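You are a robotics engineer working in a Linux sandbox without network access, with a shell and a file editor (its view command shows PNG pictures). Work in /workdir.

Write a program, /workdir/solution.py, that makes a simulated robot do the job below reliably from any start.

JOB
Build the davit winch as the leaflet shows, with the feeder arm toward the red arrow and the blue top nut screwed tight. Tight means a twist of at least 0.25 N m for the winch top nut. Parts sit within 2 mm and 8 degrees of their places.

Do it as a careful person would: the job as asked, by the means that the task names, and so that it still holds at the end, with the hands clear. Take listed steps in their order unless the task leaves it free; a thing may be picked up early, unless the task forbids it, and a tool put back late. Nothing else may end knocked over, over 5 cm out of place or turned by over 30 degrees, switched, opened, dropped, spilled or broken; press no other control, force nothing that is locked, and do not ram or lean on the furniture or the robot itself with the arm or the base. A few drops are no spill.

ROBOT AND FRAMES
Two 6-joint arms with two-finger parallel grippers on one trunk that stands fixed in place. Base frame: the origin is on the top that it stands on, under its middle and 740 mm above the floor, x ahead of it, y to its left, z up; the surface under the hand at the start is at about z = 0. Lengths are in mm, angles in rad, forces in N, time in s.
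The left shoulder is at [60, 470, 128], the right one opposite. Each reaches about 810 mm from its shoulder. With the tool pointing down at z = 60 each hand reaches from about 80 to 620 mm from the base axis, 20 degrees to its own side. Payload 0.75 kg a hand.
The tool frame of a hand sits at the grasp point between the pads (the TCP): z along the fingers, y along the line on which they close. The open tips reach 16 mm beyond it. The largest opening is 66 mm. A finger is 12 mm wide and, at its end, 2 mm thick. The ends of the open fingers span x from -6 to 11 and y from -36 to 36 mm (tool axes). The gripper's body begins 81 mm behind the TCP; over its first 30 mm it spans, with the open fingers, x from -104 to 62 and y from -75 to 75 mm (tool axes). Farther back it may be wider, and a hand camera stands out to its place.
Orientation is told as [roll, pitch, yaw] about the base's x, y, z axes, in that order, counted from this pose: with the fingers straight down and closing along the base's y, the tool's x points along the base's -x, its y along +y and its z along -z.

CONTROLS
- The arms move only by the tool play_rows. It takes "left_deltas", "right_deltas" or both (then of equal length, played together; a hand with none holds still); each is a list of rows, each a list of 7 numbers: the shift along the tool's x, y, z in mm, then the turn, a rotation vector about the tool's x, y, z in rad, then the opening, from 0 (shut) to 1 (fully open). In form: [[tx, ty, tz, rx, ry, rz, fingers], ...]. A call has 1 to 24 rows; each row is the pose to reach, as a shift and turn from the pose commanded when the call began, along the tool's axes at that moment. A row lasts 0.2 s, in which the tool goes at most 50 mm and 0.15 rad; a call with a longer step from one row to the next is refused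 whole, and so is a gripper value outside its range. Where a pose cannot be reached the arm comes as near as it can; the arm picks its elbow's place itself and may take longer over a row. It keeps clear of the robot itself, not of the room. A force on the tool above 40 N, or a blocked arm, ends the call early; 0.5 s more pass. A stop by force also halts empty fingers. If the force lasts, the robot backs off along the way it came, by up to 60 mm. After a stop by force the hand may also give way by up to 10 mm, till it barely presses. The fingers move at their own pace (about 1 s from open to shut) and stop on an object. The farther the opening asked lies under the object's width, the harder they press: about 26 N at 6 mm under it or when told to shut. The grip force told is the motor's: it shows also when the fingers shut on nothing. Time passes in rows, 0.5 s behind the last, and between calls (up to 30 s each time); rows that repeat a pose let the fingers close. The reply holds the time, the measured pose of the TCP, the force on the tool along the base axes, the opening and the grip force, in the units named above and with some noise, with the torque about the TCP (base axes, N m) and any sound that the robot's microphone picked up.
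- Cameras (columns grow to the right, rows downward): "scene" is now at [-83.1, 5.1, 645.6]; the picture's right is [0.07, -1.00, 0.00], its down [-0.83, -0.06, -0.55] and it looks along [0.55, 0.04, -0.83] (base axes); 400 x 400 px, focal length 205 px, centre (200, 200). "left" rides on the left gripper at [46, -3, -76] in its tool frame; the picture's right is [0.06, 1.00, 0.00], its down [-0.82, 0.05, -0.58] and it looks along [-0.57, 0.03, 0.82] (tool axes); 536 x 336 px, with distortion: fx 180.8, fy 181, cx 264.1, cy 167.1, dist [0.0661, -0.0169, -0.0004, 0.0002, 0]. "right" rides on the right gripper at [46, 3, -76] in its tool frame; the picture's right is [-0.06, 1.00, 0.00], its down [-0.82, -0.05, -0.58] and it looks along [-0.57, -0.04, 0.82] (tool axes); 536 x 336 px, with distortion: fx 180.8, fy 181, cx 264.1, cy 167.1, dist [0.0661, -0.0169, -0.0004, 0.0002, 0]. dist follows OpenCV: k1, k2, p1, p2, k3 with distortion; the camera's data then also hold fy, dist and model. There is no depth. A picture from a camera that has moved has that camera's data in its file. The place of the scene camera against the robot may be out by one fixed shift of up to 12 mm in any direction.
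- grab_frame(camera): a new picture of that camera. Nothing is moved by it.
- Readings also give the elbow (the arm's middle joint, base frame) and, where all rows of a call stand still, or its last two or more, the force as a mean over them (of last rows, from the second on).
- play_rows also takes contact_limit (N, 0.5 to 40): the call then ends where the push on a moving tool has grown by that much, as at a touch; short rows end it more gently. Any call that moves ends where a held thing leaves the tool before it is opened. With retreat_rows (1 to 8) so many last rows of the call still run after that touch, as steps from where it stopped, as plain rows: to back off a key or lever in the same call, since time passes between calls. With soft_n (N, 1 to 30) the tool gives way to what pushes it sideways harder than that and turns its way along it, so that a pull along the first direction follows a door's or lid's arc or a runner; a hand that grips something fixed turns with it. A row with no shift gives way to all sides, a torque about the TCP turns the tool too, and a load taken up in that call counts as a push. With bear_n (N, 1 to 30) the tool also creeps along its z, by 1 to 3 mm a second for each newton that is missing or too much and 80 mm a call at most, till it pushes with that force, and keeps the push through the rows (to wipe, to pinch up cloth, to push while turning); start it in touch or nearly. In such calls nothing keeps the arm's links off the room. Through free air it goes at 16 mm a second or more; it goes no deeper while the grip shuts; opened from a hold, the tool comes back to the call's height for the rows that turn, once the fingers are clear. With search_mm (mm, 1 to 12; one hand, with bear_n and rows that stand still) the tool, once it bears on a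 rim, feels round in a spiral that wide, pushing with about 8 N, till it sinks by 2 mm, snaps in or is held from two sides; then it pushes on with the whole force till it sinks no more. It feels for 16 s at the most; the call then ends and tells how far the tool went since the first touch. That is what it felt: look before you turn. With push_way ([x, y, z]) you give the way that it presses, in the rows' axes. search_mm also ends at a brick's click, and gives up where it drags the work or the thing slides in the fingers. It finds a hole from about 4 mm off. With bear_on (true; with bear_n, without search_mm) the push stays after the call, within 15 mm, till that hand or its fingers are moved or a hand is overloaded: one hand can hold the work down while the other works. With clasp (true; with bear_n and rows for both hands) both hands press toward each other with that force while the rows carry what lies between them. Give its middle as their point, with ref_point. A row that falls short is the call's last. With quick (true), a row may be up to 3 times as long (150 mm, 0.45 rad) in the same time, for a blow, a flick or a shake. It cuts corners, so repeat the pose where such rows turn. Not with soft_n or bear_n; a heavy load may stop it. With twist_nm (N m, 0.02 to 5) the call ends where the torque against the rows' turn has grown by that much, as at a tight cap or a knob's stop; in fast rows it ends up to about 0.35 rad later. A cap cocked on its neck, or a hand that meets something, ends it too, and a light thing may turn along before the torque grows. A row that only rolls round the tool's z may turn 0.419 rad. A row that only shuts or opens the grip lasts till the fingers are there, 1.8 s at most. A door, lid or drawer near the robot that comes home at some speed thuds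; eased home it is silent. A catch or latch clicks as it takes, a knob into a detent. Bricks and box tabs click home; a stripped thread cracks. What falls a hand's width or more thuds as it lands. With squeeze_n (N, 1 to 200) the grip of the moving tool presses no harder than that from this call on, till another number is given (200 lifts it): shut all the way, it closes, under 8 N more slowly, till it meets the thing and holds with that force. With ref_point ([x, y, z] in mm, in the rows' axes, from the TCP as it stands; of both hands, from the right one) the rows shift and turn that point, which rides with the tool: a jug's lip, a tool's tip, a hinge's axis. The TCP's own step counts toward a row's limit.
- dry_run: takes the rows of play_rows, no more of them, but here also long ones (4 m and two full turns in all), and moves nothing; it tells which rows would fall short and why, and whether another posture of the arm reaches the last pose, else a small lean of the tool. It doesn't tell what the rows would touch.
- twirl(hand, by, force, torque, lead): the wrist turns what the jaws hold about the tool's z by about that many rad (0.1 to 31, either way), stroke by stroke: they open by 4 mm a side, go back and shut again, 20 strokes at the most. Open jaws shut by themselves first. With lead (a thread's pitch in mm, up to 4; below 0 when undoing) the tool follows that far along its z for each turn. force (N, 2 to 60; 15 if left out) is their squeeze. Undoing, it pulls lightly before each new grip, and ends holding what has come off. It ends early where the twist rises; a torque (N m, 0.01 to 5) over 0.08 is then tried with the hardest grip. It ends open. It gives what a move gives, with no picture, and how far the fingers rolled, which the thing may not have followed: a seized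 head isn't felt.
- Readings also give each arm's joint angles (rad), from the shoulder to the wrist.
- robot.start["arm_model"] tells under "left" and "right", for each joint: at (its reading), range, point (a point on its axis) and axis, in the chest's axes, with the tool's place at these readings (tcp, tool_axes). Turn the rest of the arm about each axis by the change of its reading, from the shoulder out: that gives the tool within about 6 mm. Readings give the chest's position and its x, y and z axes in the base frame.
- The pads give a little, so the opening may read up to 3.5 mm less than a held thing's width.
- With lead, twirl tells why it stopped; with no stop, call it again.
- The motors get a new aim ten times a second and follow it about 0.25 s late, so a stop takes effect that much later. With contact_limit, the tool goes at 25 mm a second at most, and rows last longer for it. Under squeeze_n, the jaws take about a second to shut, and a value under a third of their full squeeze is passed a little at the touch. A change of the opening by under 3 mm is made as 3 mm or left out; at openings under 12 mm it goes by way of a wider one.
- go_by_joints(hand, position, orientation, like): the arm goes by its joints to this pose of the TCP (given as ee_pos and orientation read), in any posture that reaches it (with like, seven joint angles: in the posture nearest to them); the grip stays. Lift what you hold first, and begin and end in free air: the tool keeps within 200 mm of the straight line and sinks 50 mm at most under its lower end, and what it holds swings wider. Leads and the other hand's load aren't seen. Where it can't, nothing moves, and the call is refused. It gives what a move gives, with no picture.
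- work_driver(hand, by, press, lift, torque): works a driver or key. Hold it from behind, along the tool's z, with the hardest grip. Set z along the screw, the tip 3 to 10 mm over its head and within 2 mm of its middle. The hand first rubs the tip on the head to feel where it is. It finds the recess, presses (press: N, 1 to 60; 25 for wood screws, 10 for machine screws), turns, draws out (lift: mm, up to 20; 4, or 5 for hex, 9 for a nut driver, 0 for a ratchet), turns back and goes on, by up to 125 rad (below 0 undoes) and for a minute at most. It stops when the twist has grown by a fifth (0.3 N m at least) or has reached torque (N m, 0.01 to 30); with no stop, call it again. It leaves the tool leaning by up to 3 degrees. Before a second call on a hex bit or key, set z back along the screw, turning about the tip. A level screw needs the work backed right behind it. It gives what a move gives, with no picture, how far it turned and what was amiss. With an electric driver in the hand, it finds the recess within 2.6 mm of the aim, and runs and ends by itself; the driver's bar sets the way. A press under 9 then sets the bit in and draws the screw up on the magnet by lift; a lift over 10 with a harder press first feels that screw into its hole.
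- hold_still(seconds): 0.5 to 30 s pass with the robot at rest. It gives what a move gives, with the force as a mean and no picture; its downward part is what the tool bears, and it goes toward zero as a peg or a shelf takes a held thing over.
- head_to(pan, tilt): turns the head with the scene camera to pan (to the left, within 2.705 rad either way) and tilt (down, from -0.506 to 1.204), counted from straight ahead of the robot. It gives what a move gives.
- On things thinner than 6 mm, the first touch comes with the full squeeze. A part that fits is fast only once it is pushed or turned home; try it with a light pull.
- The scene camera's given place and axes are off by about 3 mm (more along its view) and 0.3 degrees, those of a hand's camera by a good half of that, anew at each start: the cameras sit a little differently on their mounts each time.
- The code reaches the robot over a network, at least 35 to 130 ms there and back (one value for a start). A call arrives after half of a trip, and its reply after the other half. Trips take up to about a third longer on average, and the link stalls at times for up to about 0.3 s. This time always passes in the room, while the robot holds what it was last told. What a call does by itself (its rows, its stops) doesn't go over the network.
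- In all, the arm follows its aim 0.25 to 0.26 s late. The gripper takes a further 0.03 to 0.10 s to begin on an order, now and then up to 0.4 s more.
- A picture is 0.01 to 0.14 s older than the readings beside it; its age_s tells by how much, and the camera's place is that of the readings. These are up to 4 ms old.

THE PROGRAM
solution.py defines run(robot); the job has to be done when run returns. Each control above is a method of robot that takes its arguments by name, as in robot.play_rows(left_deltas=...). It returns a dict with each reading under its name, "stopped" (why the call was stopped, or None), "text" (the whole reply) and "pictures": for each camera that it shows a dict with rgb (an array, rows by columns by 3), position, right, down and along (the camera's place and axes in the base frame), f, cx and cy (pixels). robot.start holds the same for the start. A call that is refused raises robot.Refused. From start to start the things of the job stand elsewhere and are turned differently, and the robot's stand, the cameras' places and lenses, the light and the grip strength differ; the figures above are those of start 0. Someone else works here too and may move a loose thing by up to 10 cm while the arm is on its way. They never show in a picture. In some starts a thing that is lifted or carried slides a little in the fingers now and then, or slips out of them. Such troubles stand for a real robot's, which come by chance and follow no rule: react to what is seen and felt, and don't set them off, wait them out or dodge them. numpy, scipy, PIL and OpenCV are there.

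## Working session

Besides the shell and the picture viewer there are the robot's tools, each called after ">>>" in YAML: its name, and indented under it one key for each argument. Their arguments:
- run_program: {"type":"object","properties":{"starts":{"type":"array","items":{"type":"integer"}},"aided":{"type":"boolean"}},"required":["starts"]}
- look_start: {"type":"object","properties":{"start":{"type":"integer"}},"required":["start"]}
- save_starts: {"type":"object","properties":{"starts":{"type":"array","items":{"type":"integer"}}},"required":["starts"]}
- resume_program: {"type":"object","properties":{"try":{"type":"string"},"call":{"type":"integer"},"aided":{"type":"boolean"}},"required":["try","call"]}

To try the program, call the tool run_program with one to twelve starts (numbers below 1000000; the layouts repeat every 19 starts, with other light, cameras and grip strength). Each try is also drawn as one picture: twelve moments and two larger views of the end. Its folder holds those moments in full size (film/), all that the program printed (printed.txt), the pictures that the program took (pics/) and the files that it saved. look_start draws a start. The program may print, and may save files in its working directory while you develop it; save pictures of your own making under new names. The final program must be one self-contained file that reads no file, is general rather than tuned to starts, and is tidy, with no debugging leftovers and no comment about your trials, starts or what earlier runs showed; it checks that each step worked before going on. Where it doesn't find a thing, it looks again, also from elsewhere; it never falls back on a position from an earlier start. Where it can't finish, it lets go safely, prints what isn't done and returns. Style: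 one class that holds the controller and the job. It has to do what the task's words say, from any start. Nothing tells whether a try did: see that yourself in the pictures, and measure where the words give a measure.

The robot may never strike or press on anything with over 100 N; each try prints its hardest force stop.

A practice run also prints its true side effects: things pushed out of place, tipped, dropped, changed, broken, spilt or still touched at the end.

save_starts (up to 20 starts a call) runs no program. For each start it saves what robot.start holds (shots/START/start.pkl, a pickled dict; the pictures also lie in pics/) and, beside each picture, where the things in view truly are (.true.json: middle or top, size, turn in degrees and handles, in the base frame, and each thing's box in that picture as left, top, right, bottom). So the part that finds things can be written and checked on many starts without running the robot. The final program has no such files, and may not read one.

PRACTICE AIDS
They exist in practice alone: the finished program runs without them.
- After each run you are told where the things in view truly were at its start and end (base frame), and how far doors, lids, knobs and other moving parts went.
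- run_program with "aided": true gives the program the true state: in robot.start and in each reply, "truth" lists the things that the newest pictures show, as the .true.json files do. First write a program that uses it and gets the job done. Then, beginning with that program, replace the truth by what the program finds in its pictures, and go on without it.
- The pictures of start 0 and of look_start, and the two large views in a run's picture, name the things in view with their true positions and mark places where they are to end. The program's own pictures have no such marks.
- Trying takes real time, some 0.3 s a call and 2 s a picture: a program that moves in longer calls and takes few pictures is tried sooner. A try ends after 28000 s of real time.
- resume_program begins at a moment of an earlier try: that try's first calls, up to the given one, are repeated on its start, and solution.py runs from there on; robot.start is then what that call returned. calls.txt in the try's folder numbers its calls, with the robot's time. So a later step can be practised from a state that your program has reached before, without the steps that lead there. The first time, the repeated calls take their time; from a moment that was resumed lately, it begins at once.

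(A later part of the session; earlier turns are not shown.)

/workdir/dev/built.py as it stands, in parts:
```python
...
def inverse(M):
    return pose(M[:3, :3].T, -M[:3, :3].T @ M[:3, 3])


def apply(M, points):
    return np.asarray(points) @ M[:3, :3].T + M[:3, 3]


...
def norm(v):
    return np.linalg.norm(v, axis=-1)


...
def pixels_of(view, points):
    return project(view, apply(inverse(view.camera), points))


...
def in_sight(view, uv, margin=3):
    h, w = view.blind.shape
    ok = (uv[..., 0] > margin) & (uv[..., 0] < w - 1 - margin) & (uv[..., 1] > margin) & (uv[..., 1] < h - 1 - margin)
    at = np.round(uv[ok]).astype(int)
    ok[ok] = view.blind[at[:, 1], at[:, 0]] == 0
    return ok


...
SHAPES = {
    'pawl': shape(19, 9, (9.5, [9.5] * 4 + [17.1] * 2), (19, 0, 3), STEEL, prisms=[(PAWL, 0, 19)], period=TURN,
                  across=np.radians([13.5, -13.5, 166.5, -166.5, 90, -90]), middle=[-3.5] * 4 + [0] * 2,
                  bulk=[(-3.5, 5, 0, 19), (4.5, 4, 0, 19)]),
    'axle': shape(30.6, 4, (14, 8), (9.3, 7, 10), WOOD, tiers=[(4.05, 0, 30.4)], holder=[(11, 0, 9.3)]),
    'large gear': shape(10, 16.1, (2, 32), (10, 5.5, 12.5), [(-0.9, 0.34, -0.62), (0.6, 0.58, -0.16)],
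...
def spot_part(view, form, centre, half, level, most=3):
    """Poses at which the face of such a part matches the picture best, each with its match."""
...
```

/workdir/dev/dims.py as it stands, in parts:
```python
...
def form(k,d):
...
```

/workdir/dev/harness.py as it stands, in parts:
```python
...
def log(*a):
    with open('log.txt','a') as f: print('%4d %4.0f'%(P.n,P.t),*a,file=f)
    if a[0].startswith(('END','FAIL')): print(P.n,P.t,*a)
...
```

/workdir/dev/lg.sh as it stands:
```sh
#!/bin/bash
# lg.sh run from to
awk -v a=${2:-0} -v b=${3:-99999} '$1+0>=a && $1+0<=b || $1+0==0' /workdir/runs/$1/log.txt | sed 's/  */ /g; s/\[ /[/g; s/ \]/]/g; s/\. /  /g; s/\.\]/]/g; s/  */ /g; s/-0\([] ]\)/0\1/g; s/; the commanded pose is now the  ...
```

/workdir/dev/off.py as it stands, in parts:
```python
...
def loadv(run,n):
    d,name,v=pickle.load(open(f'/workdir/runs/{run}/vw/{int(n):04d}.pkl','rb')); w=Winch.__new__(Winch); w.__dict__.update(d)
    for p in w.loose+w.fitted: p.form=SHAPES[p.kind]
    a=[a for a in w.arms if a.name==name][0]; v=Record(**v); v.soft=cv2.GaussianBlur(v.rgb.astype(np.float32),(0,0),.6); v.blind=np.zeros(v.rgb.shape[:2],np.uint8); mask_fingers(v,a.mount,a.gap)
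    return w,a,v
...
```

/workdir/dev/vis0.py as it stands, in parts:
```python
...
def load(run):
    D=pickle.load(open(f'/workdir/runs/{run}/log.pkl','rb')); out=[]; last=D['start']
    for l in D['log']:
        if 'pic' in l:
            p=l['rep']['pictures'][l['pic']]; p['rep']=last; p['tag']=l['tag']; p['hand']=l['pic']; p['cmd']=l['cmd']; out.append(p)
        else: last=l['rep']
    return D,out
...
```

```bash
cd /workdir; W=160 dev/lg.sh 019_start14 428 476;  grep -h "PRESS" runs/019_start*/log.txt
```

```text
 428 630 lower 106.5 -> 106.0 [0.4 0.2] [-1.9 -0.1 0.1] F [3 6 4]
 429 630 watch ['0.59/23', '0.56/24'] dgrip [0 0 0] [0 0 0] off [0.1 0.2 5.1] [-1.9 -0.1 0.2] | ped 0.75/77 odd 1.1 d [-0.1 0.2 -0.4]
 430 632 lower 98.5 -> 100.9 [0.1 0.9] [-1.7 -0.1 0.3] F [2 3 11]
 431 632 watch ['0.63/22', '0.94/32'] dgrip [-1 0 -2.3] [0.2 -8.3 0.1] off [0.1 0.7 2.7] [6.1 2.6 0] | ped 0.79/81 odd 1.0 d [0 0.1 -0.3]
 432 634 lower 96.5 -> 103.4 [0.1 -0.8] [1.1 0 -0.5] F [-7 -12 1]
 433 634 watch ['0.55/26', '0.81/39'] dgrip [-0.5 0 -0.1] [0.2 -4.3 0] off [0.2 -0.2 3.1] [5.2 1.6 2.9] | ped 0.74/78 odd 0.7 d [0.2 0.2 0]
 434 637 lower 96.5 -> 103.6 [-0.2 -1.1] [1.3 0.3 -0.4] F [-7 -13 1]
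 435 637 watch ['0.53/26', '0.75/38'] dgrip [-0.7 -0.1 1.6] [0.3 -3.1 0] off [-0.3 0.2 1.4] [4.4 1.1 -4] | ped 0.72/75 odd 1.1 d [0.2 0.2 -0.3]
 437 639 gap 45.0 -> 45.5 0.0
 438 641 straight z 146.4 miss [-1.3 -1.8 -1] [-0.1 0.1 -0.3] F [-9.4, -16.2, -3.4]
 439 641 SEEN bearing 0.77/61 [-0.4 0.4 -0.1] ped 0.79/90 odd 1.2 d [0.2 0.1 0.7]
 439 641 SNAP 12
 439 641 PLAN drum left cost 0.0 link 76 tilt 10.0 yaw -30.0 -54.9 from [450 243] to [354 76 38] 2.1s
 439 641 SETBACK drum no free way
 439 641 SNAP r0439
 440 645 straight z 329.8 miss [0.9 1.1 -0.9] [0 0.1 0.1] F [-7.5, 0.1, -7.2]
 443 652 travel right [239 -54 165] miss [0.1 -0.2 -0.6]
 444 652 right ped 0.93/78 odd 0.9 d [0.4 -0.2 0.4]
 445 656 travel right [390 -480 300] miss [-0.1 -0.2 0.6]
 446 659 travel left [588 191 158] miss [0.2 1.4 -0.8]
 447 659 left ped none 0.00
 448 662 travel left [364 -38 158] miss [-0.3 -1.6 -0.2]
 449 662 left ped 0.96/52 odd 0.6 d [0.1 0.2 -0.4]
 450 666 travel left [166 31 164] miss [0.1 -0.1 0.1]
 451 666 left ped 0.93/86 odd 1.0 d [0.4 0.1 0.5]
 452 669 travel left [383 -13 158] miss [0.9 0.1 -0.9]
 453 669 left ped none 1.00
 454 673 travel left [635 267 148] miss [0 1 0.6]
 455 673 left ped none 0.00
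 456 678 travel left [180 44 164] miss [-0.4 0.6 -0.2]
 457 678 left ped 0.94/99 odd 1.5 d [-0.2 -0.3 1]
 458 681 travel left [128 -37 164] miss [0.4 -0.3 -0.7]
 459 681 left ped none 0.00
 460 687 travel left [390 480 300] miss [0.6 -0.1 0.4]
 461 691 travel right [166 -130 165] miss [-0.9 -0.6 1.3]
 462 691 right ped none 1.00
 463 694 travel right [22 -136 165] miss [-1.3 0.5 0.9]
 464 694 right ped 0.81/146 odd 1.3 d [-0.2 0.6 0.5]
 464 694 RECOVERED False
 467 699 travel right [166 -130 165] miss [-0.3 -0.7 0]
 468 699 right ped none 1.00
 469 701 travel right [22 -136 165] miss [0.2 0.8 0.7]
 470 701 right ped 0.76/138 odd 1.0 d [-0.1 0.4 0.4]
 471 705 travel right [253 -71 165] miss [-0.9 -1.2 -1.4]
 472 705 right ped 0.86/140 odd 0.5 d [0 -0.1 -0.1]
 473 709 travel right [390 -480 300] miss [0 -1.6 -1.3]
 474 712 travel left [389 257 164] miss [0.9 0.4 -0.6]
 475 712 left ped 0.91/86 odd 1.7 d [0.2 1 -0.2]
 475 712 found drum [449.4 243.2] -0.0 1.21
 475 712 PLAN drum left cost 0.0 link 76 tilt 10.0 yaw -30.0 -54.9 from [449 243] to [354 76 38] 55.4s
 476 716 travel left [450 243 145] miss [0.1 -0.9 0.2]
```

```bash
cd /workdir; cat > dev/stats.py <<'E'
import sys,re,glob,collections
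import numpy as np
def vec(s): return np.array([float(x) for x in s.replace(',',' ').split()])
R=collections.defaultdict(list)
for f in sorted(g for r in sys.argv[1:] for g in glob.glob('/workdir/runs/%s_start*/log.txt'%r)):
    cur=None
    for l in open(f):
        l=re.sub(' +',' ',l)
        if 'PLAN' in l:
            m=re.search(r'PLAN (.*) (left|right) cost.*to \[(.*)\]',l); z=vec(m[3])
            cur=dict(run=f.split('/')[-2].split('start')[1],n=l.split()[0],felt=0,F=0,low=0,seen='',arm=m[2][0]); R[m[1]+(' relay' if z[2]<10 else '')].append(cur)
        if cur is None: continue
        if 'FELT' in l: cur['felt']+=1
        m=re.search(r'lower .* F \[(.*)\]',l)
        if m: cur['F']=max(cur['F'],np.linalg.norm(vec(m[1]))); cur['low']+=1
        m=re.search(r' SEEN .* ([\d.]+)/(\d+) \[(.*?)\]',l)
        if m: cur['seen']='%s/%s z%+.1f'%(m[1],m[2],vec(m[3])[2])
for k,v in R.items():
    print(k,len(v),'felt',[(c['run'],c['n'],c['felt']) for c in v if c['felt']],'F>24',[(c['run'],c['n'],round(c['F'])) for c in v if c['F']>24])
    s=[c['seen'] for c in v if c['seen']]
    if s: print('    support',sorted(x.split()[0] for x in s)[:4],'z',min(float(x.split('z')[1]) for x in s),max(float(x.split('z')[1]) for x in s),'lowers',sorted(c['low'] for c in v))
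E
python3 dev/stats.py 019
```

```text
pawl 25 felt [('1', '73', 1), ('11', '35', 1), ('14', '29', 1), ('14', '80', 1), ('2', '33', 1), ('4', '60', 1), ('5', '35', 1), ('5', '64', 2), ('8', '31', 1)] F>24 [('4', '60', 24)]
    support ['0.63/33', '0.63/33', '0.65/34', '0.69/36'] z -1.5 1.1 lowers [0, 2, 2, 2, 2, 2, 2, 4, 4, 4, 5, 5, 5, 5, 5, 5, 5, 5, 5, 5, 5, 5, 5, 6, 6]
pawl relay 6 felt [] F>24 []
axle 18 felt [('14', '112', 1), ('2', '113', 1), ('4', '121', 1), ('5', '102', 1), ('8', '111', 1)] F>24 [('1', '105', 26), ('4', '121', 33)]
    support ['0.50/20', '0.65/26', '0.70/28', '0.72/29'] z 0.1 0.8 lowers [4, 4, 4, 4, 4, 4, 4, 5, 5, 5, 5, 5, 5, 5, 5, 6, 6, 9]
large gear 19 felt [('1', '256', 1), ('3', '196', 1), ('5', '189', 1)] F>24 []
    support ['0.59/39', '0.63/42', '0.67/44', '0.68/44'] z -0.2 0.6 lowers [0, 4, 4, 5, 5, 5, 5, 5, 6, 6, 6, 6, 6, 6, 6, 6, 6, 6, 6]
small gear 18 felt [] F>24 []
    support ['0.52/28', '0.63/36', '0.65/37', '0.67/38'] z -0.4 1.0 lowers [4, 4, 4, 4, 4, 4, 5, 5, 5, 5, 5, 5, 5, 5, 5, 5, 5, 5]
thrust ring 9 felt [] F>24 [('4', '268', 25)]
    support ['0.66/54', '0.68/54', '0.74/59', '0.75/60'] z -0.3 0.8 lowers [9, 9, 9, 9, 10, 10, 10, 11, 11]
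bearing 18 felt [('0', '321', 1), ('0', '390', 1), ('2', '410', 1)] F>24 [('1', '476', 28), ('8', '402', 30)]
    support ['0.63/46', '0.67/53', '0.69/56', '0.70/51'] z -1.3 -0.1 lowers [6, 8, 8, 9, 9, 9, 9, 9, 9, 10, 10, 10, 10, 10, 10, 11, 11, 13]
spacer 9 felt [('5', '375', 1)] F>24 [('1', '437', 24), ('11', '363', 25), ('4', '343', 25), ('8', '364', 25)]
    support ['0.53/37', '0.60/42', '0.60/42', '0.61/43'] z 0.5 1.3 lowers [5, 9, 9, 10, 10, 10, 11, 12, 15]
drum 12 felt [] F>24 [('0', '432', 25), ('2', '458', 25)]
    support ['0.59/65', '0.63/71', '0.63/71', '0.64/71'] z 0.3 1.1 lowers [0, 0, 0, 10, 10, 10, 11, 11, 11, 11, 11, 11]
black jaw 9 felt [] F>24 []
    support ['0.63/97', '0.65/101', '0.71/107', '0.71/108'] z -0.0 0.8 lowers [8, 9, 9, 9, 9, 9, 10, 10, 11]
grey jaw 10 felt [('8', '514', 1)] F>24 []
    support ['0.51/68', '0.54/75', '0.57/76', '0.59/82'] z -1.6 0.0 lowers [0, 6, 8, 8, 9, 9, 9, 10, 10, 11]
feeder arm 10 felt [] F>24 []
    support ['0.64/52', '0.68/55', '0.70/57', '0.70/57'] z -0.4 0.8 lowers [0, 5, 6, 6, 6, 6, 7, 7, 7, 7]
spindle 9 felt [('5', '585', 1)] F>24 [('1', '652', 25), ('2', '618', 25)]
    support ['0.56/25', '0.67/30', '0.67/30', '0.73/33'] z -1.1 0.3 lowers [5, 5, 6, 6, 6, 6, 6, 7, 7]
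top nut relay 9 felt [] F>24 []
top nut 9 felt [] F>24 [('11', '632', 24), ('3', '706', 26), ('5', '639', 25)]
    support ['0.68/50', '0.74/54', '0.74/54', '0.75/55'] z -0.4 0.2 lowers [5, 5, 5, 5, 5, 5, 5, 5, 5]
small gear relay 4 felt [] F>24 []
```

```bash
cd /workdir; W=150 dev/lg.sh 019_start1 219 228; echo; W=150 dev/lg.sh 019_start1 680 722; echo; W=150 dev/lg.sh 019_start3 586 616 | grep -v ' part '; W=150 dev/lg.sh 019_start3 465 476;  W=150 dev/lg.sh 019_start2 449 461
```

```text
 219 388 SEEN axle 0.85/34 [0.3 0.1 0.6] ped 0.90/112 odd 0.5 d [0 0 -0.2]
 219 388 SNAP 04
 219 388 PLAN large gear left cost 2.6 link 16 tilt 36.0 yaw -70.5 -138.1 from [249 -120] to [377 101 46] 5.4s
 220 398 travel right [390 -480 300] miss [0 -0.1 0.3]
 221 404 travel left [248 -116 76] miss [-1.1 -0.6 -1.1]
 222 404 SETBACK large gear it is not where it was
 222 404 SNAP r0222
 223 406 straight z 105.6 miss [1.1 -0.5 0] [0.1 -0.2 -0.1] F [0.0, -1.8, -6.6]
 226 410 travel left [177 -80 162] miss [1.7 1.4 -1.1]
 227 410 left ped none 1.00
 227 410 found large gear [222.6 -88.2] 1.0 1.43
 227 410 RECOVERED False
 227 410 PLAN large gear left cost 1.5 link 24 tilt 28.0 yaw -92.3 -115.6 from [223 -88] to [377 101 46] 6.0s
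 228 419 travel left [223 -85 77] miss [1.1 0.2 -1.1]

 680 957 gap 22.9 -> 23.3 0.0
 681 958 straight z 202.1 miss [-0.1 0.2 1.7] [0 -0.1 -0.1] F [-3.7, 4.9, -5.3]
 682 958 SEEN spindle 0.82/37 [-0.1 -0.1 -1] ped 1.00/36 odd 0.4 d [0 0.1 -0.1]
 682 958 SNAP 17
 682 958 PLAN top nut left cost 17.1 link -1 tilt 44.0 yaw -19.1 -109.1 from [673 243] to [188 -88 9] 4.3s
 683 966 travel left [668 245 80] miss [0.7 0.1 -1]
 684 966 part 1.00/73 odd 0.6 at [672.9 242.5] 15.1 moved [-0.5 -0.3] arm [0 0.1 -0.1] | ped none 0.00
 685 968 straight z 47.9 miss [0.4 -1.2 -1] [0.1 0 0] F [1.6, -0.8, 4.3]
 685 968 nudge z 37.6 miss [0.4 -1.2 -1] [0.1 0 0]
 686 968 part 1.00/73 odd 0.6 at [672.8 242.4] 15.0 moved [-0.1 -0.1] arm [-0.1 0.1 -0.4] | ped none 0.00
 687 969 nudge z 22.6 miss [-0.4 -0.9 -1.1] [0.2 0 0.2]
 688 969 part 0.99/72 odd 0.9 at [672.9 242.5] 15.0 moved [0 0.1] arm [-0.1 -0.2 -0.1] | ped none 0.00
 689 971 nudge z 18.6 miss [-1.3 -0.5 -2.6] [0.2 0 0.2]
 690 971 part 1.00/73 odd 0.6 at [672.9 242.5] 15.0 moved [0 -0.1] arm [0.1 0 0.1] | ped none 0.00
 691 972 nudge z 23.6 miss [-1.2 -1.1 -2.7] [0.6 1.5 -0.1]
 692 972 part 0.97/71 odd 0.5 at [672.9 242.4] 15.1 moved [0 0] arm [0 0 -0.1] | ped none 0.00
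 693 974 nudge z 18.6 miss [2.7 -2 3.5] [0.3 0.8 -0.1]
 694 974 part 0.97/71 odd 0.4 at [672.9 242.4] 15.1 moved [0 0] arm [0 0 -0.1] | ped none 0.00
 695 976 nudge z 23.6 miss [0.8 -1.8 0] [-0.2 0.1 0.2]
 696 976 part 0.99/72 odd 0.4 at [672.8 242.4] 15.0 moved [-0.1 0] arm [0 0.1 0] | ped none 0.00
 697 978 nudge z 18.6 miss [1.3 -0.4 4.6] [-0.1 -0.7 0.4]
 698 978 part 0.96/70 odd 0.4 at [672.8 242.4] 15.1 moved [0 0] arm [0.1 0 0.1] | ped none 0.00
 699 979 nudge z 23.6 miss [-2.7 -0.2 -3.3] [0 0.2 0.1]
 700 979 part 0.99/72 odd 0.4 at [672.8 242.3] 15.0 moved [0 0] arm [0 0 -0.1] | ped none 0.00
 701 981 nudge z 18.6 miss [-0.9 -0.2 1] [-0.4 -1.3 0.3]
 702 981 part 0.99/72 odd 0.7 at [672.9 242.4] 15.0 moved [0 0.1] arm [0 -0.1 0] | ped none 0.00
 703 982 nudge z 18.3 miss [0.1 -0.1 2.1] [-0.4 -1.9 0.3]
 704 982 part 0.99/72 odd 0.5 at [672.9 242.4] 15.0 moved [0 0] arm [0 0 0] | ped none 0.00
 704 982 SETBACK top nut the fingers do not get to it
 704 982 SNAP r0704
 705 984 straight z 60.6 miss [0.8 -1.5 0.3] [-0.3 -0.2 0] F [1.4, -1.5, -6.8]
 708 989 travel left [531 251 168] miss [1.3 0.4 2.7]
 709 989 left ped none 1.00
 709 989 found top nut [672.5 242.1] 14.4 1.75
 709 989 RECOVERED False
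 709 989 PLAN top nut left cost 16.8 link 0 tilt 44.0 yaw -19.7 -109.7 from [672 242] to [188 -88 9] 4.1s
 710 996 travel left [667 244 80] miss [-3.3 -1.5 -4.2]
 711 996 part 1.00/73 odd 0.5 at [672.7 242.3] 15.0 moved [0.2 0.2] arm [-0.1 0 -0.2] | ped none 0.00
 712 998 nudge z 37.6 miss [-0.8 1.3 -0.7] [-0.2 -0.1 0.3]
 713 998 part 0.97/71 odd 0.4 at [672.7 242.4] 14.9 moved [-0.1 0.1] arm [0 0 -0.1] | ped none 0.00
 714 1000 nudge z 22.6 miss [0.5 2.4 -0.5] [1 -0.1 -0.3]
 715 1000 part 0.99/72 odd 0.7 at [672.7 242.4] 14.9 moved [0.1 0] arm [-0.1 0 -0.3] | ped none 0.00
 716 1002 nudge z 18.6 miss [-1 -0.6 -0.1] [0 0.4 -0.4]
 717 1002 part 1.00/73 odd 0.5 at [672.8 242.3] 15.0 moved [0.1 0] arm [0.1 0 0.1] | ped none 0.00
 718 1004 gap 0 -> 38.9 20.6
 719 1006 straight z 44.2 miss [-0.3 -0.3 -0.4] [-0.2 0 0] F [0.6, -1.6, -7.9]
 720 1006 watch ['1.00/58', '1.00/57'] dgrip [0.6 0.1 0.2] [-0.2 0.3 -0.2] off [-197 551.2 14.4] [-0.2 -0.2 90.4] | ped none 0.00
 722 1013 travel left [190 -82 54] miss [-3 1.1 -1]

 586 796 SEEN grey jaw 0.54/75 [0.6 -0.6 -0.9] ped 0.72/38 odd 0.4 d [0 -0.1 0]
 586 796 SNAP 15
 586 796 PLAN feeder arm left cost 4.1 link 27 tilt 20.0 yaw 13.6 15.0 from [585 291] to [363 74 144] 0.2s
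 587 801 travel left [584 291 104] miss [0.2 -0.7 0.7]
 589 803 straight z 71.9 miss [1.5 0.8 -0.4] [0.3 0.1 0.3] F [2.9, -0.8, 3.5]
 589 803 nudge z 60.1 miss [1.4 0.8 -0.4] [0.3 0.1 0.3]
 591 805 nudge z 50.0 miss [1.1 -0.2 1.9] [-0.2 -0.6 0.1]
 593 806 nudge z 46.0 miss [-0.8 1.1 -3.3] [0.5 0 0.1]
 595 808 nudge z 51.0 miss [-0.5 0.2 -2.9] [0.6 0.6 0.3]
 597 809 nudge z 46.0 miss [4.2 -0.6 4.6] [0.5 -0.5 0.2]
 599 811 nudge z 51.0 miss [0.6 0 -1.9] [0.7 0.8 0.3]
 601 812 nudge z 46.0 miss [0.5 0.3 2.7] [0.9 1 0.4]
 603 814 nudge z 45.7 miss [0.5 0.5 -2] [1 0.8 0.7]
 605 816 nudge z 51.0 miss [0.8 0 2] [0.8 -0.2 0.2]
 607 818 nudge z 46.0 miss [0.9 0.7 1.5] [-0.2 -0.2 -0.1]
 608 818 SETBACK feeder arm the fingers do not get to it
 608 818 SNAP r0608
 609 819 straight z 89.2 miss [-0.5 0.5 -0.3] [0 -0.1 -0.2] F [0.5, -0.5, -6.6]
 612 824 travel left [536 229 167] miss [0.3 0.6 -0.6]
 613 824 left ped none 0.00
 613 824 found feeder arm [584.7 290.5] 45.2 1.47
 613 824 RECOVERED False
 613 824 PLAN feeder arm left cost 4.1 link 26 tilt 20.0 yaw 15.2 15.0 from [585 290] to [363 74 144] 0.2s
 614 829 travel left [584 290 104] miss [-0.1 0.3 1.6]
 616 831 straight z 71.9 miss [0.5 1.5 -0.7] [0 0 -0.2] F [1.1, -0.2, 4.1]
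 616 831 nudge z 60.1 miss [0.5 1.5 -0.7] [0 0 -0.2]
 465 667 straight z 145.2 miss [0.4 -0.3 -1.3] [-0.2 -0.1 0] F [0.8, -1.0, -6.1]
 466 667 SEEN bearing 0.63/46 [-0.3 0.2 -1] ped 0.87/120 odd 0.9 d [0 0 0]
 466 667 SNAP 12
 466 667 PLAN drum left cost 0.0 link 80 tilt 10.0 yaw -30.0 -55.0 from [458 241] to [363 74 38] 2.2s
 467 672 travel left [459 241 145] miss [2.3 0.6 -0.5]
 468 672 SETBACK drum it is not where it was
 468 672 SNAP r0468
 469 674 straight z 174.3 miss [0.3 -0.6 -0.8] [0 0.2 -0.1] F [0.5, -0.2, -6.7]
 472 678 travel left [393 254 167] miss [0.5 1 -0.8]
 473 678 left ped 0.88/85 odd 0.6 d [0.3 0.2 0]
 473 678 found drum [487.3 195.4] 0.0 1.48
 473 678 RECOVERED False
 473 678 PLAN drum left cost 0.0 link 54 tilt 10.0 yaw -30.0 -55.0 from [487 195] to [363 74 38] 2.2s
 474 683 travel left [488 195 145] miss [-1.4 1.2 -1.8]
 475 683 part 0.68/96 odd 0.3 at [488.3 195.2] 0.0 moved [1 -0.2] arm [0 0 0] | ped 0.97/70 odd 0.8 d [0.4 0.1 0.3]
 476 685 straight z 112.7 miss [-1.3 -0.3 -2.1] [0.1 0 -0.3] F [1.4, -0.4, 4.7]
 476 685 nudge z 100.9 miss [-1.3 -0.3 -2.1] [0.1 0 -0.3]
 449 697 SEEN bearing 0.77/57 [0.6 0.5 -0.6] ped 0.85/119 odd 1.1 d [-0.1 -0.1 0.3]
 449 697 SNAP 12
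 449 697 PLAN drum left cost 0.0 link 77 tilt 10.0 yaw -30.0 -55.0 from [478 262] to [364 77 38] 1.1s
 450 702 travel left [479 262 145] miss [1.3 1.9 -0.1]
 451 702 SETBACK drum it is not where it was
 451 702 SNAP r0451
 452 704 straight z 174.2 miss [-0.1 -1.4 -0.1] [-0.1 -0.1 -0.1] F [1.2, -1.0, -5.8]
 455 707 travel left [397 256 162] miss [0.6 0 0.8]
 456 707 left ped 0.94/88 odd 0.4 d [-0.1 0 -0.1]
 457 710 travel left [474 179 162] miss [0 0.4 -0.2]
 458 710 left ped 0.88/70 odd 0.3 d [0.1 0 0.1]
 458 710 found drum [501 289.2] 0.0 1.32
 458 710 RECOVERED False
 458 710 PLAN drum left cost 0.0 link 74 tilt 10.0 yaw -20.0 -55.0 from [501 289] to [364 77 38] 1.6s
 459 714 travel left [502 289 145] miss [-0.2 0 -0.1]
 460 714 part 0.67/94 odd 0.4 at [500.8 288.7] 0.0 moved [-0.2 -0.5] arm [0 0 0.1] | ped 0.96/44 odd 0.3 d [0.1 -0.2 0.1]
 461 716 straight z 112.7 miss [0.3 1.1 -0.5] [0 -0.2 -0.1] F [2.0, -0.5, 4.7]
 461 716 nudge z 100.9 miss [0.3 1 -0.5] [0 -0.2 -0.1]
```

```bash
cd /workdir; grep -il "crack\|thud\|click\|sound" runs/019_start*/log.txt runs/019_start*/calls.txt; grep -ih "crack\|thud\|click\|SOUND" runs/019_start*/log.txt | cut -c1-200 | head; W=150 dev/lg.sh 019_start0 655 700 | grep -v ' gap [0-9.]* ->'; W=150 dev/lg.sh 019_start8 712 730 | grep -v ' gap [0-9.]* ->'; grep "found drum" runs/019_start*/log.txt
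```

```text
 655 923  {'twist_nm': 0.15} | stopped: None | 
 655 923 roll 4.40 did 4.39 True tip [-0.6 0.4 163.8] lean 1.0 twist 0.07 gap 38.9
 658 928 roll -4.40 did -4.39 True tip [0.4 2.1 164.2] lean 0.9 twist -0.01 gap 53.9
 660 930 nudge z 178.1 miss [-0.3 0.8 -0.1] [-0.1 0 0]
 663 935  {'twist_nm': 0.15} | stopped: None | 
 664 937  {'twist_nm': 0.15} | stopped: None | 
 664 937 roll 4.40 did 4.39 True tip [-0.4 0.2 161.3] lean 0.2 twist 0.04 gap 38.3
 667 942 roll -4.39 did -4.37 True tip [-0.2 -1.3 162.6] lean 0.5 twist -0.02 gap 54.3
 669 944 nudge z 176.7 miss [0.3 0.4 0.6] [0.2 0.2 -0.2]
 672 949  {'twist_nm': 0.15} | stopped: None | 
 673 951  {'twist_nm': 0.15} | stopped: None | 
 673 951 roll 4.40 did 4.39 True tip [0 0.2 160.3] lean 0.3 twist 0.03 gap 37.8
 676 957 roll -4.39 did -4.38 True tip [0.1 -0.8 160] lean 0.4 twist 0.03 gap 53.9
 679 962  {'twist_nm': 0.15} | stopped: None | 
 680 964  {'twist_nm': 0.15} | stopped: None | 
 680 964 roll 4.40 did 4.39 True tip [-0.7 0.2 158.7] lean 0.9 twist 0.02 gap 38.9
 683 969 roll -4.39 did -4.37 True tip [-0.3 0.7 158] lean 1.0 twist 0.03 gap 53.9
 686 974  {'twist_nm': 0.15} |  10 (left hand): the torque grew by the amount asked | 
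 687 974 regain left [0 0 0] 
 687 974 roll 4.40 did 1.89 False tip [-0.9 0.5 159.2] lean 0.9 twist 0.02 gap 37.8
 688 976 TIGHT True [0.53] gap 37.8
 689 977  {} | stopped: None | 
 690 979 straight z 199.8 miss [0.3 -0.5 -4.9] [-0.5 -0.4 0] F [-7.7, 10.1, -6.1]
 691 982 travel left [390 480 300] miss [-25.5 2.9 -4.6]
 691 982 END wall 5092
 713 987 roll -4.39 did -4.37 True tip [-1.4 2.3 158.9] lean 0.8 twist -0.00 gap 53.9
 715 989 nudge z 173.5 miss [-0.1 1.5 -0.8] [0.7 0.2 -0.1]
 718 993  {'twist_nm': 0.15} |  8 (left hand): the torque grew by the amount asked | 
 719 994 regain left [0 0 0] 
 719 994 roll 4.40 did 1.49 False tip [-0.3 -0.3 156.9] lean 0.1 twist -0.02 gap 37.8
 724 1000 TIGHT True [0.21 0.25 0.33 0.37 0.43] gap 37.8
 726 1003 straight z 192.9 miss [1.1 -1.7 -0.4] [-0.1 -0.1 0.3] F [-8.6, 11.7, -5.4]
 727 1007 travel left [390 480 300] miss [-0.3 -0.1 -0.1]
 727 1007 END wall 5291
runs/019_start0/log.txt:  33  105    found drum [452.8 253.4] -0.0 1.25
runs/019_start1/log.txt:  27   70    found drum [446.6 241.5] 0.0 1.37
runs/019_start11/log.txt:  35   97    found drum [455.2 249.2] -0.0 1.35
runs/019_start14/log.txt:  29   82    found drum [449.8 243.3] -0.0 1.30
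runs/019_start14/log.txt: 475  712    found drum [449.4 243.2] -0.0 1.21
runs/019_start2/log.txt:  33   98    found drum [478.  262.3] 0.0 1.43
runs/019_start2/log.txt: 458  710    found drum [501.  289.2] 0.0 1.32
runs/019_start3/log.txt:  37  105    found drum [458.3 241.1] 0.0 1.18
runs/019_start3/log.txt: 473  678    found drum [487.3 195.4] 0.0 1.48
runs/019_start4/log.txt:  33   99    found drum [458.3 231.5] -0.0 1.29
runs/019_start5/log.txt:  35   94    found drum [455.1 237.6] -0.0 1.39
runs/019_start6/log.txt:  33   99    found drum [459.1 249.1] -0.0 1.31
runs/019_start8/log.txt:  31   83    found drum [507.8 207.5] 0.0 1.43
```

```bash
cd /workdir; W=130 dev/lg.sh 019_start2 0 33 | grep -v found; cat > dev/z10.py <<'E'
from off import *
# z10.py run kind x y  : tracks a part over all views
run,kind=sys.argv[1:3]; c=np.array([float(x) for x in sys.argv[3:5]]); lo,hi=[int(x) for x in sys.argv[5:7]]
for f in sorted(glob.glob(f'/workdir/runs/{run}/vw/*.pkl')):
    n=int(f[-8:-4])
    if not lo<=n<=hi: continue
    w,a,v=loadv(run,n); form=SHAPES[kind]; p=np.r_[c,form.height]
    if not in_sight(v,pixels_of(v,p[None]))[0] or apply(inverse(v.camera),p)[2]<0 or norm(v.camera[:3,3]-p)>420: continue
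    h=spot_part(v,form,c,70,form.rests,1)
    if h and h[0].match>.4: print(n,a.name,h[0].place[:2,3].round(),round(h[0].match,2),round(norm(v.camera[:3,3]-p)))
E
cd dev; python3 z10.py 019_start2 drum 470 255 0 452 | awk 'NR<12 || NR%6==0'
```

```text
 1 3 regain left [0.4 -0.4 -1.4] 
 2 6 travel left [390 480 300] miss [0.1 -0.5 -6.2]
 3 7 regain right [0.1 0 -1.3] 
 4 8 travel right [390 -480 300] miss [0.5 0.7 -4.1]
 6 14 travel left [352 96 227] miss [-0.4 0.5 -5.9]
 7 14 left ped 0.82/235 odd 1.3 d [3.7 -1.9 2.1]
 8 18 travel left [342 76 227] miss [-0.4 -0.3 -2.2]
 9 18 left ped 0.77/227 odd 1.1 d [0.1 0.8 0.1]
 10 23 travel left [374 97 227] miss [0.8 -0.3 -1.4]
 11 23 left ped 0.79/215 odd 1.3 d [-0.6 0.7 -0.1]
 11 23 CAL left [7 0 -3 -32 -28 16 -1 -1 0 -1 0] [2 5.9 -0.5] ped [364.2 77.2] 45.0 leaflet [153 249]
 12 28 travel left [390 480 300] miss [1.3 0.9 -1.3]
 13 32 travel right [339 28 223] miss [-0.1 0.8 -6.6]
 14 32 right ped 0.85/217 odd 0.8 d [7.8 5.4 -0.5]
 15 35 travel right [288 46 211] miss [-0.4 -0.1 -4.5]
 16 35 right ped 0.81/228 odd 0.8 d [-0.5 -0.5 0]
 17 39 travel right [382 -4 211] miss [0.5 -1 -2.4]
 18 39 right ped 0.81/248 odd 1.4 d [0.1 -0.7 0.5]
 18 39 CAL right [5 1 1 -18 -6 23 1 0 0 -1 0] [6.4 4.3 0.9] ped [364.2 77.2] 45.0 leaflet [153 249]
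 21 44 travel right [189 -145 165] miss [0.5 1.1 -1.7]
 22 44 right ped 0.87/251 odd 0.9 d [-0.8 0.1 -0.6]
 23 56 travel right [188 -293 165] miss [-1.7 1.2 -1.1]
 24 56 right ped 0.80/246 odd 0.5 d [0.2 -0.3 0.2]
 25 67 travel right [390 -480 300] miss [-0.9 0.2 -2.1]
 26 71 travel left [560 258 162] miss [-0.9 0.3 -1.9]
 27 71 left ped 0.97/37 odd 0.9 d [-1.2 1.3 -0.5]
 28 82 travel left [468 326 162] miss [0.1 1 -1.4]
 29 82 left ped 0.97/67 odd 0.5 d [-0.1 0 -0.1]
 30 89 travel left [463 50 157] miss [-2.6 0.9 -1.5]
 31 89 left ped none 1.00
 32 98 travel left [257 114 162] miss [-0.2 0.1 -2.2]
 33 98 left ped 0.90/209 odd 1.0 d [-0.4 -0.6 -0.2]
 33 98 SNAP 00
 33 98 PLAN pawl right cost 4.9 link 207 tilt 36.0 yaw 30.0 31.5 from [173 -205] to [339 103 36] 1.3s
14 right [446. 239.] 0.54 382
19 left [461. 242.] 0.66 392
27 left [479. 261.] 0.75 182
29 left [501. 289.] 0.7 186
375 right [500. 286.] 0.48 332
377 right [500. 286.] 0.49 325
379 right [500. 286.] 0.49 325
381 right [500. 286.] 0.5 323
383 right [499. 284.] 0.5 319
385 right [500. 285.] 0.51 320
387 right [501. 286.] 0.52 315
389 right [500. 285.] 0.52 315
401 right [500. 286.] 0.5 308
```

```bash
cd /workdir; cat src/a_geometry.py | sed -n 60,150p; sed -n 150,261p src/d_find.py; cd dev; python3 -c "
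from off import *
f=open('/workdir/runs/019_start0/lags.pkl','rb'); L=[]
try:
    while 1: L.append(pickle.load(f))
except EOFError: pass
np.set_printoptions(precision=3)
for d in L[-3:]: print(d['n'],d['q0'],d['c0'],'\n  ',d['q'],d['c'],d['path'][-1],d['F'])
"; grep -h "travel" /workdir/runs/019_start*/log.txt | python3 -c "
import sys,re,numpy as np
for l in sys.stdin:
    m=re.search(r'miss \[(.*)\]',l); v=np.array(m[1].split(),float)
    if np.linalg.norm(v)>7.5: print(' '.join(l.split()))"
```

```text
    return np.r_[M[:3, 3], Rotation.from_matrix(M[:3, :3]).as_rotvec()]


def skew(v):
    return np.array([[0, -v[2], v[1]], [v[2], 0, -v[0]], [-v[1], v[0], 0]])


def adjoint(M):
    """Carries a small motion (shift, turn) from the frame M to its parent."""
    A = np.zeros((6, 6))
    A[:3, :3] = A[3:, 3:] = M[:3, :3]
    A[:3, 3:] = skew(M[:3, 3]) @ M[:3, :3]
    return A


def wrap(angle, period=TURN):
    return (angle + period / 2) % period - period / 2


def yaw_of(M):
    return math.atan2(M[1, 0], M[0, 0])


def lean_of(M):
    return math.acos(min(1.0, max(-1.0, M[2, 2])))


def heading(angle):
    return np.array([math.cos(angle), math.sin(angle), 0.0])


def tool_axes(yaw, tilt):
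    """Fingers pointing down, their tips swung forward by tilt; the camera is behind them."""
    return rot(2, yaw) @ rot(1, -tilt) @ POINTING_DOWN


def block(xs, ys, zs):
    return np.stack(np.meshgrid(xs, ys, zs), -1).reshape(-1, 3).astype(float)


def norm(v):
    return np.linalg.norm(v, axis=-1)


# ---------------------------------------------------------------- arm kinematics
# Joints: waist, shoulder, elbow, forearm roll, wrist pitch, wrist roll.

WRIST_TO_TOOL = np.array([[0.0, 0, 1], [0, 1, 0], [-1, 0, 0]])


def arm_dimensions(model, chest):
    points = np.array(model['point'], float)
    shoulder, elbow, wrist = points[1], points[3], points[5]
    upper = elbow - shoulder
    return Record(shoulder=shoulder + chest, upper=norm(upper), fore=norm(wrist - elbow),
                  hand=norm(np.array(model['tcp']) - wrist),
                  bend=math.acos(upper[2] / norm(upper)) - model['at'][1],
                  limits=np.array(model['range'])[[0, 1, 3, 4, 5, 6]])


def forward(arm, q):
    """The tool's pose, and a point on and the direction of each joint's axis."""
    waist = rot(2, q[0])
    lean = q[1] + arm.bend
    elbow = arm.shoulder + arm.upper * (waist @ [math.sin(lean), 0, math.cos(lean)])
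    fore = waist @ rot(1, q[1] + q[2] - math.pi / 2)
    wrist = elbow + arm.fore * fore[:, 0]
    rolled = fore @ rot(0, q[3])
    hand = rolled @ rot(1, q[4]) @ rot(0, q[5])
    points = np.array([arm.shoulder, arm.shoulder, elbow, wrist, wrist, wrist])
    axes = np.array([UP, waist[:, 1], waist[:, 1], fore[:, 0], rolled[:, 1], hand[:, 0]])
    return pose(hand @ WRIST_TO_TOOL, wrist + arm.hand * hand[:, 0]), points, axes


def joints_for(arm, tool):
    """Joint angles with the elbow up and the wrist bent down; None if out of reach."""
    x, y, z = tool[:3, 3] - arm.hand * tool[:3, 2] - arm.shoulder
    out, span = math.hypot(x, y), math.sqrt(x * x + y * y + z * z)
    if not 120 < span < arm.upper + arm.fore - 0.5:
        return None
    rise = math.atan2(z, out) + math.acos((arm.upper ** 2 + span ** 2 - arm.fore ** 2) / (2 * arm.upper * span))
    slope = math.atan2(z - arm.upper * math.sin(rise), out - arm.upper * math.cos(rise))
    waist, shoulder = math.atan2(y, x), math.pi / 2 - rise - arm.bend
    W = (rot(2, waist) @ rot(1, -slope)).T @ tool[:3, :3] @ WRIST_TO_TOOL.T
    return np.array([waist, shoulder, math.pi / 2 - slope - shoulder, math.atan2(W[1, 0], -W[2, 0]),
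                     math.acos(min(1.0, max(-1.0, W[0, 0]))), math.atan2(W[0, 1], W[0, 2])])


def jacobian(tool, points, axes):
    """Motion of the tool (shift, turn; base axes) for each joint."""
    return np.vstack([np.cross(axes, tool[:3, 3] - points).T, axes.T])

def joint_loads(arm, q):
    """How heavily the arm's own weight bears on each joint; about 1 is usual."""
    tool, points, axes = forward(arm, q)
    places = [(points[1] + points[2]) / 2, (points[2] + points[3]) / 2, (points[3] + tool[:3, 3]) / 2]
    loads = np.zeros(6)
    for place, mass, joints in zip(places, (0.8, 0.7, 1.0), (2, 4, 6)):
        loads[:joints] -= mass * (np.cross(place - points, UP) * axes).sum(1)[:joints]
    return loads / [1, 600, 400, 100, 100, 100]


def joint_errors(arm, q):
    """Matrix that turns the errors into joint angles at this posture."""
    return np.hstack([np.eye(6), np.diag(joint_loads(arm, q))[:, 1:], np.zeros((6, 3)), np.eye(6), np.zeros((6, 3))])


def true_pose(arm, q, read):
    """Where the tool truly is, and how it moves (shift, turn; base axes) with each of the errors."""
    E = joint_errors(arm, q)
    tool, points, axes = forward(arm, q + E @ arm.errors)
    G = jacobian(tool, points, axes) @ E
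    G[:3, FOOT] = np.eye(3)
    return shifted(tool @ inverse(forward(arm, q)[0]) @ read, arm.errors[FOOT]), G


def readings_for(arm, tool):
    """The joint readings at which the tool truly has this pose; None if out of reach."""
    q = joints_for(arm, shifted(tool, -arm.errors[FOOT]))
    if q is None:
        return None
    guess = q - arm.errors[:6]
    return q - joint_errors(arm, guess) @ arm.errors


def depth_doubt(form, seen_at):
    """A small part's distance is hard to tell from its size: the spread along the ray, in the part's frame."""
    ray = inverse(seen_at)[:3, 3] - form.height / 2 * UP
    along = np.r_[ray * (0.003 + 0.0011 * norm(ray) / max(form.radius, form.height / 3)), 0, 0, 0]
    return np.outer(along, along)


def observe(arm, view, outline, place, reaches, least, first=None, form=None):
    """Fits the pedestal or a part that is expected at place, and refines the errors from it. None if it doesn't fit."""
    tool, G = true_pose(arm, view.joints, view.read)
    camera = tool @ arm.mount
    expected = inverse(camera) @ place
    G = -adjoint(inverse(place) @ pose(p=tool[:3, 3])) @ G
    jitter = adjoint(inverse(place) @ camera)
    noise = jitter @ spread_of(0.1, 0.0007) @ jitter.T
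    if form:
        G[[0, 1, 5], WATCHED] = np.eye(3)
        noise += depth_doubt(form, expected) + spread_of((0.1, 0.1, 0.15), (0.006, 0.006, 0.01))
    total = G @ arm.doubt @ G.T + noise
    fit = fit_outline(view, outline, expected, total, reaches, None if first is None else inverse(camera) @ first)
    if fit.support < least[0] or fit.count < least[1]:
        return None
    surprise = np.linalg.solve(total, to_vector(inverse(expected) @ fit.pose))
    gain = np.linalg.solve(total, G @ arm.doubt).T
    fit.errors = arm.errors + arm.doubt @ G.T @ surprise
    fit.doubt = arm.doubt - gain @ (total - 3 * fit.spread @ np.linalg.solve(total + 2 * fit.spread, total)) @ gain.T
    fit.doubt = (fit.doubt + fit.doubt.T) / 2
    x, y, yaw = fit.errors[WATCHED]
    fit.place, fit.errors[WATCHED] = place @ upright((x, y, 0), yaw), 0
    fit.oddness = math.sqrt(max(0.0, surprise @ total @ surprise))
    return fit


def watch_anew(arm, form, doubt):
    """Starts to watch a part whose place is known to about doubt."""
    arm.doubt[WATCHED] = arm.doubt[:, WATCHED] = 0
    arm.doubt[WATCHED, WATCHED] = np.diag([doubt, doubt, 0.15 if form.period else 1e-4]) ** 2


def forget(arm, travel):
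    """The passing errors fade with the angle that the joints have travelled."""
    keep = np.ones(len(ERROR_SPREAD))
    keep[PASSING] = np.exp(-abs(travel) / 0.15 - norm(travel) / 0.6 - 0.02)
    arm.errors = arm.errors * keep
    arm.doubt = arm.doubt * np.outer(keep, keep) + np.diag((1 - keep ** 2) * ERROR_SPREAD ** 2)


# ---------------------------------------------------------------- how far the joints end from their commands
# For each joint: a constant, the sag under load, the friction, its growth with load, and the sag under a held part.

USUAL_LAGS = np.array([[0, 0, 2.5, 0, 0], [8.5, 15, 13, 8, 12], [0, 0, 7, 0, 6],
                       [0, 0, 4, 0, 0], [1.5, 7, 3.2, 0, 0], [0, 0, 3.5, 0, 0]]) / 1000
LAG_SPREAD = np.array([[1, 0, 1.5, 0, 0], [3, 5, 2, 3, 12], [3, 3, 2, 0, 12],
                       [4, 4, 2, 0, 8], [3, 4, 1.5, 0, 12], [3, 0, 1.5, 0, 0]]) / 1000
LAG_NOISE = np.array([2, 4, 4, 4, 4, 4]) / 1000


def lag_terms(arm, q, way):
    load = joint_loads(arm, q) - (0, 1.1, 0, 0, 0, 0)
    return np.c_[np.ones(6), load, -way * np.ones(6), -way * load, np.full(6, arm.held.form.weight if arm.held else 0)]


def lag_at(arm, q, way):
    """How far each joint ends beyond its command when it gets to q going up (1) or down (-1)."""
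    return (lag_terms(arm, q, way) * arm.lags).sum(1)


def learn_lags(arm, lag, moved):
    """Refines the lags of the joints that have just moved freely."""
    terms = lag_terms(arm, arm.q, np.sign(moved))
    for j in np.flatnonzero(abs(moved) > 0.008):
        arm.lag_doubt[j, 0, 0] += 0.0005 ** 2
        link = arm.lag_doubt[j] @ terms[j]
        total = terms[j] @ link + LAG_NOISE[j] ** 2
        surprise = lag[j] - terms[j] @ arm.lags[j]
        total = max(total, surprise ** 2 / 4)
        arm.lags[j] += link * surprise / total
        arm.lag_doubt[j] -= np.outer(link, link) / total
669 [-0.923  0.511  1.004 -0.002  1.641 -2.234] [-0.921  0.5    0.995 -0.001  1.644 -2.241] 
   [-0.923  0.513  1.001  0.004  1.647 -2.247] [-0.921  0.507  0.995  0.005  1.65  -2.251] [-0.923  0.513  1.004  0.003  1.648 -2.247] [-1.4, 0.7, 2.3]
690 [-0.924  0.521  0.998  0.004  1.659 -0.333] [-0.924  0.519  1.001  0.003  1.654 -0.276] 
   [-0.924  0.522  0.929  0.004  1.717 -0.333] [-0.924  0.527  0.879  0.003  1.754 -0.276] [-0.924  0.533  0.894  0.004  1.751 -0.334] [-7.7, 10.1, -6.1]
691 [-0.924  0.522  0.929  0.004  1.717 -0.333] [-0.924  0.527  0.879  0.003  1.754 -0.276] 
   [ 0.003 -0.281  1.659  0.001  1.561 -0.096] [-0.007 -0.203  1.544  0.003  1.591 -0.044] [-0.009 -0.181  1.544  0.004  1.596 -0.048] [8.7, -1.0, 7.2]
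13 33 travel right [336. 36. 223.] miss [-3.3 -0. -7.8]
17 40 travel right [379. 7. 211.] miss [-0.2 0.2 -8.4]
691 982 travel left [390. 480. 300.] miss [-25.5 2.9 -4.6]
4 10 travel right [ 390. -480. 300.] miss [ 0.6 1.7 -7.3]
32 99 travel left [133. -47. 164.] miss [ 0.1 -1.2 -10.3]
6 14 travel left [348. 90. 231.] miss [ 2. -0.9 -7.5]
32 89 travel left [132. -46. 166.] miss [-1.1 -0.5 -8.6]
6 13 travel left [343. 102. 231.] miss [-0. -1.8 -7.4]
13 32 travel right [333. 33. 222.] miss [-0.7 -1. -8.7]
```

```bash
cd /workdir; awk '$1>=686 && $1<=690' runs/019_start0/log.txt | cut -c1-400; tail -8 runs/019_start0/calls.txt | cut -c1-300; grep -h "CALL play_rows {} | stopped: None" runs/019_start*/log.txt | cut -c1-250 | head -20; for s in 1 2 3 4 5 11 14; do grep -A6 TIGHT runs/019_start$s/log.txt | grep "straight\|travel" | cut -c1-150; done
```

```text
 686  974    CALL play_rows {'twist_nm': 0.15} | stopped: stopped in row 10 (left hand): the torque grew by the amount asked; the commanded pose is now the measured one | 
 687  974    regain left [0. 0. 0.] 
 687  974    roll 4.40 did 1.89 False tip [ -0.9   0.5 159.2] lean 0.9 twist 0.02 gap 37.8
 688  976 TIGHT True [0.53] gap 37.8
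 689  977    CALL play_rows {} | stopped: None | 
 689  977    gap 54 -> 53.9 0.0
 690  979    straight z 199.8 miss [ 0.3 -0.5 -4.9] [-0.5 -0.4 -0. ] F [-7.7, 10.1, -6.1]
684 969.1 s grab_frame
685 971.0 s play_rows
686 973.5 s play_rows
687 974.3 s go_by_joints
688 975.5 s play_rows
689 976.9 s play_rows
690 978.6 s play_rows
691 982.4 s play_rows
 689  977    CALL play_rows {} | stopped: None | 
 799 1120    straight z 195.0 miss [ 0.2 -0.5  1.6] [ 0.  -0.  -0.1] F [-10.2, 12.4, -5.6]
 800 1124    travel left [390. 480. 300.] miss [1.3 3.9 0.4]
 744 1054    straight z 195.8 miss [-0.1 -0.2  0.2] [-0.1 -0.  -0. ] F [-10.6, 14.8, -6.4]
 745 1057    travel left [390. 480. 300.] miss [-0.5 -0.1 -0.2]
 787 1062    straight z 196.0 miss [-0.7  0.7 -1.5] [0.1 0.1 0.1] F [-9.8, 12.4, -5.2]
 788 1066    travel left [390. 480. 300.] miss [-1.7  1.7  1. ]
 670  938    straight z 195.3 miss [ 1.3 -2.7  0.8] [-0.3 -0.  -0.3] F [-9.4, 12.6, -5.6]
 671  942    travel left [390. 480. 300.] miss [1.6 0.9 4.1]
 723 1022    straight z 194.2 miss [ 0.1 -0.  -0.7] [ 0.1 -0.1  0.1] F [-5.4, 8.0, -3.5]
 724 1025    travel left [390. 480. 300.] miss [2.5 2.6 0.5]
 716  938    straight z 192.1 miss [-0.8  0.9  1.5] [ 0.  0. -0.] F [-10.5, 13.7, -6.9]
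 717  942    travel left [390. 480. 300.] miss [-1.1  0.5  0.1]
 750 1025    straight z 196.5 miss [0.  0.  0.5] [-0.2 -0.2  0. ] F [-10.4, 11.8, -5.8]
 751 1029    travel left [390. 480. 300.] miss [ 0.3 -1.  -0.3]
```

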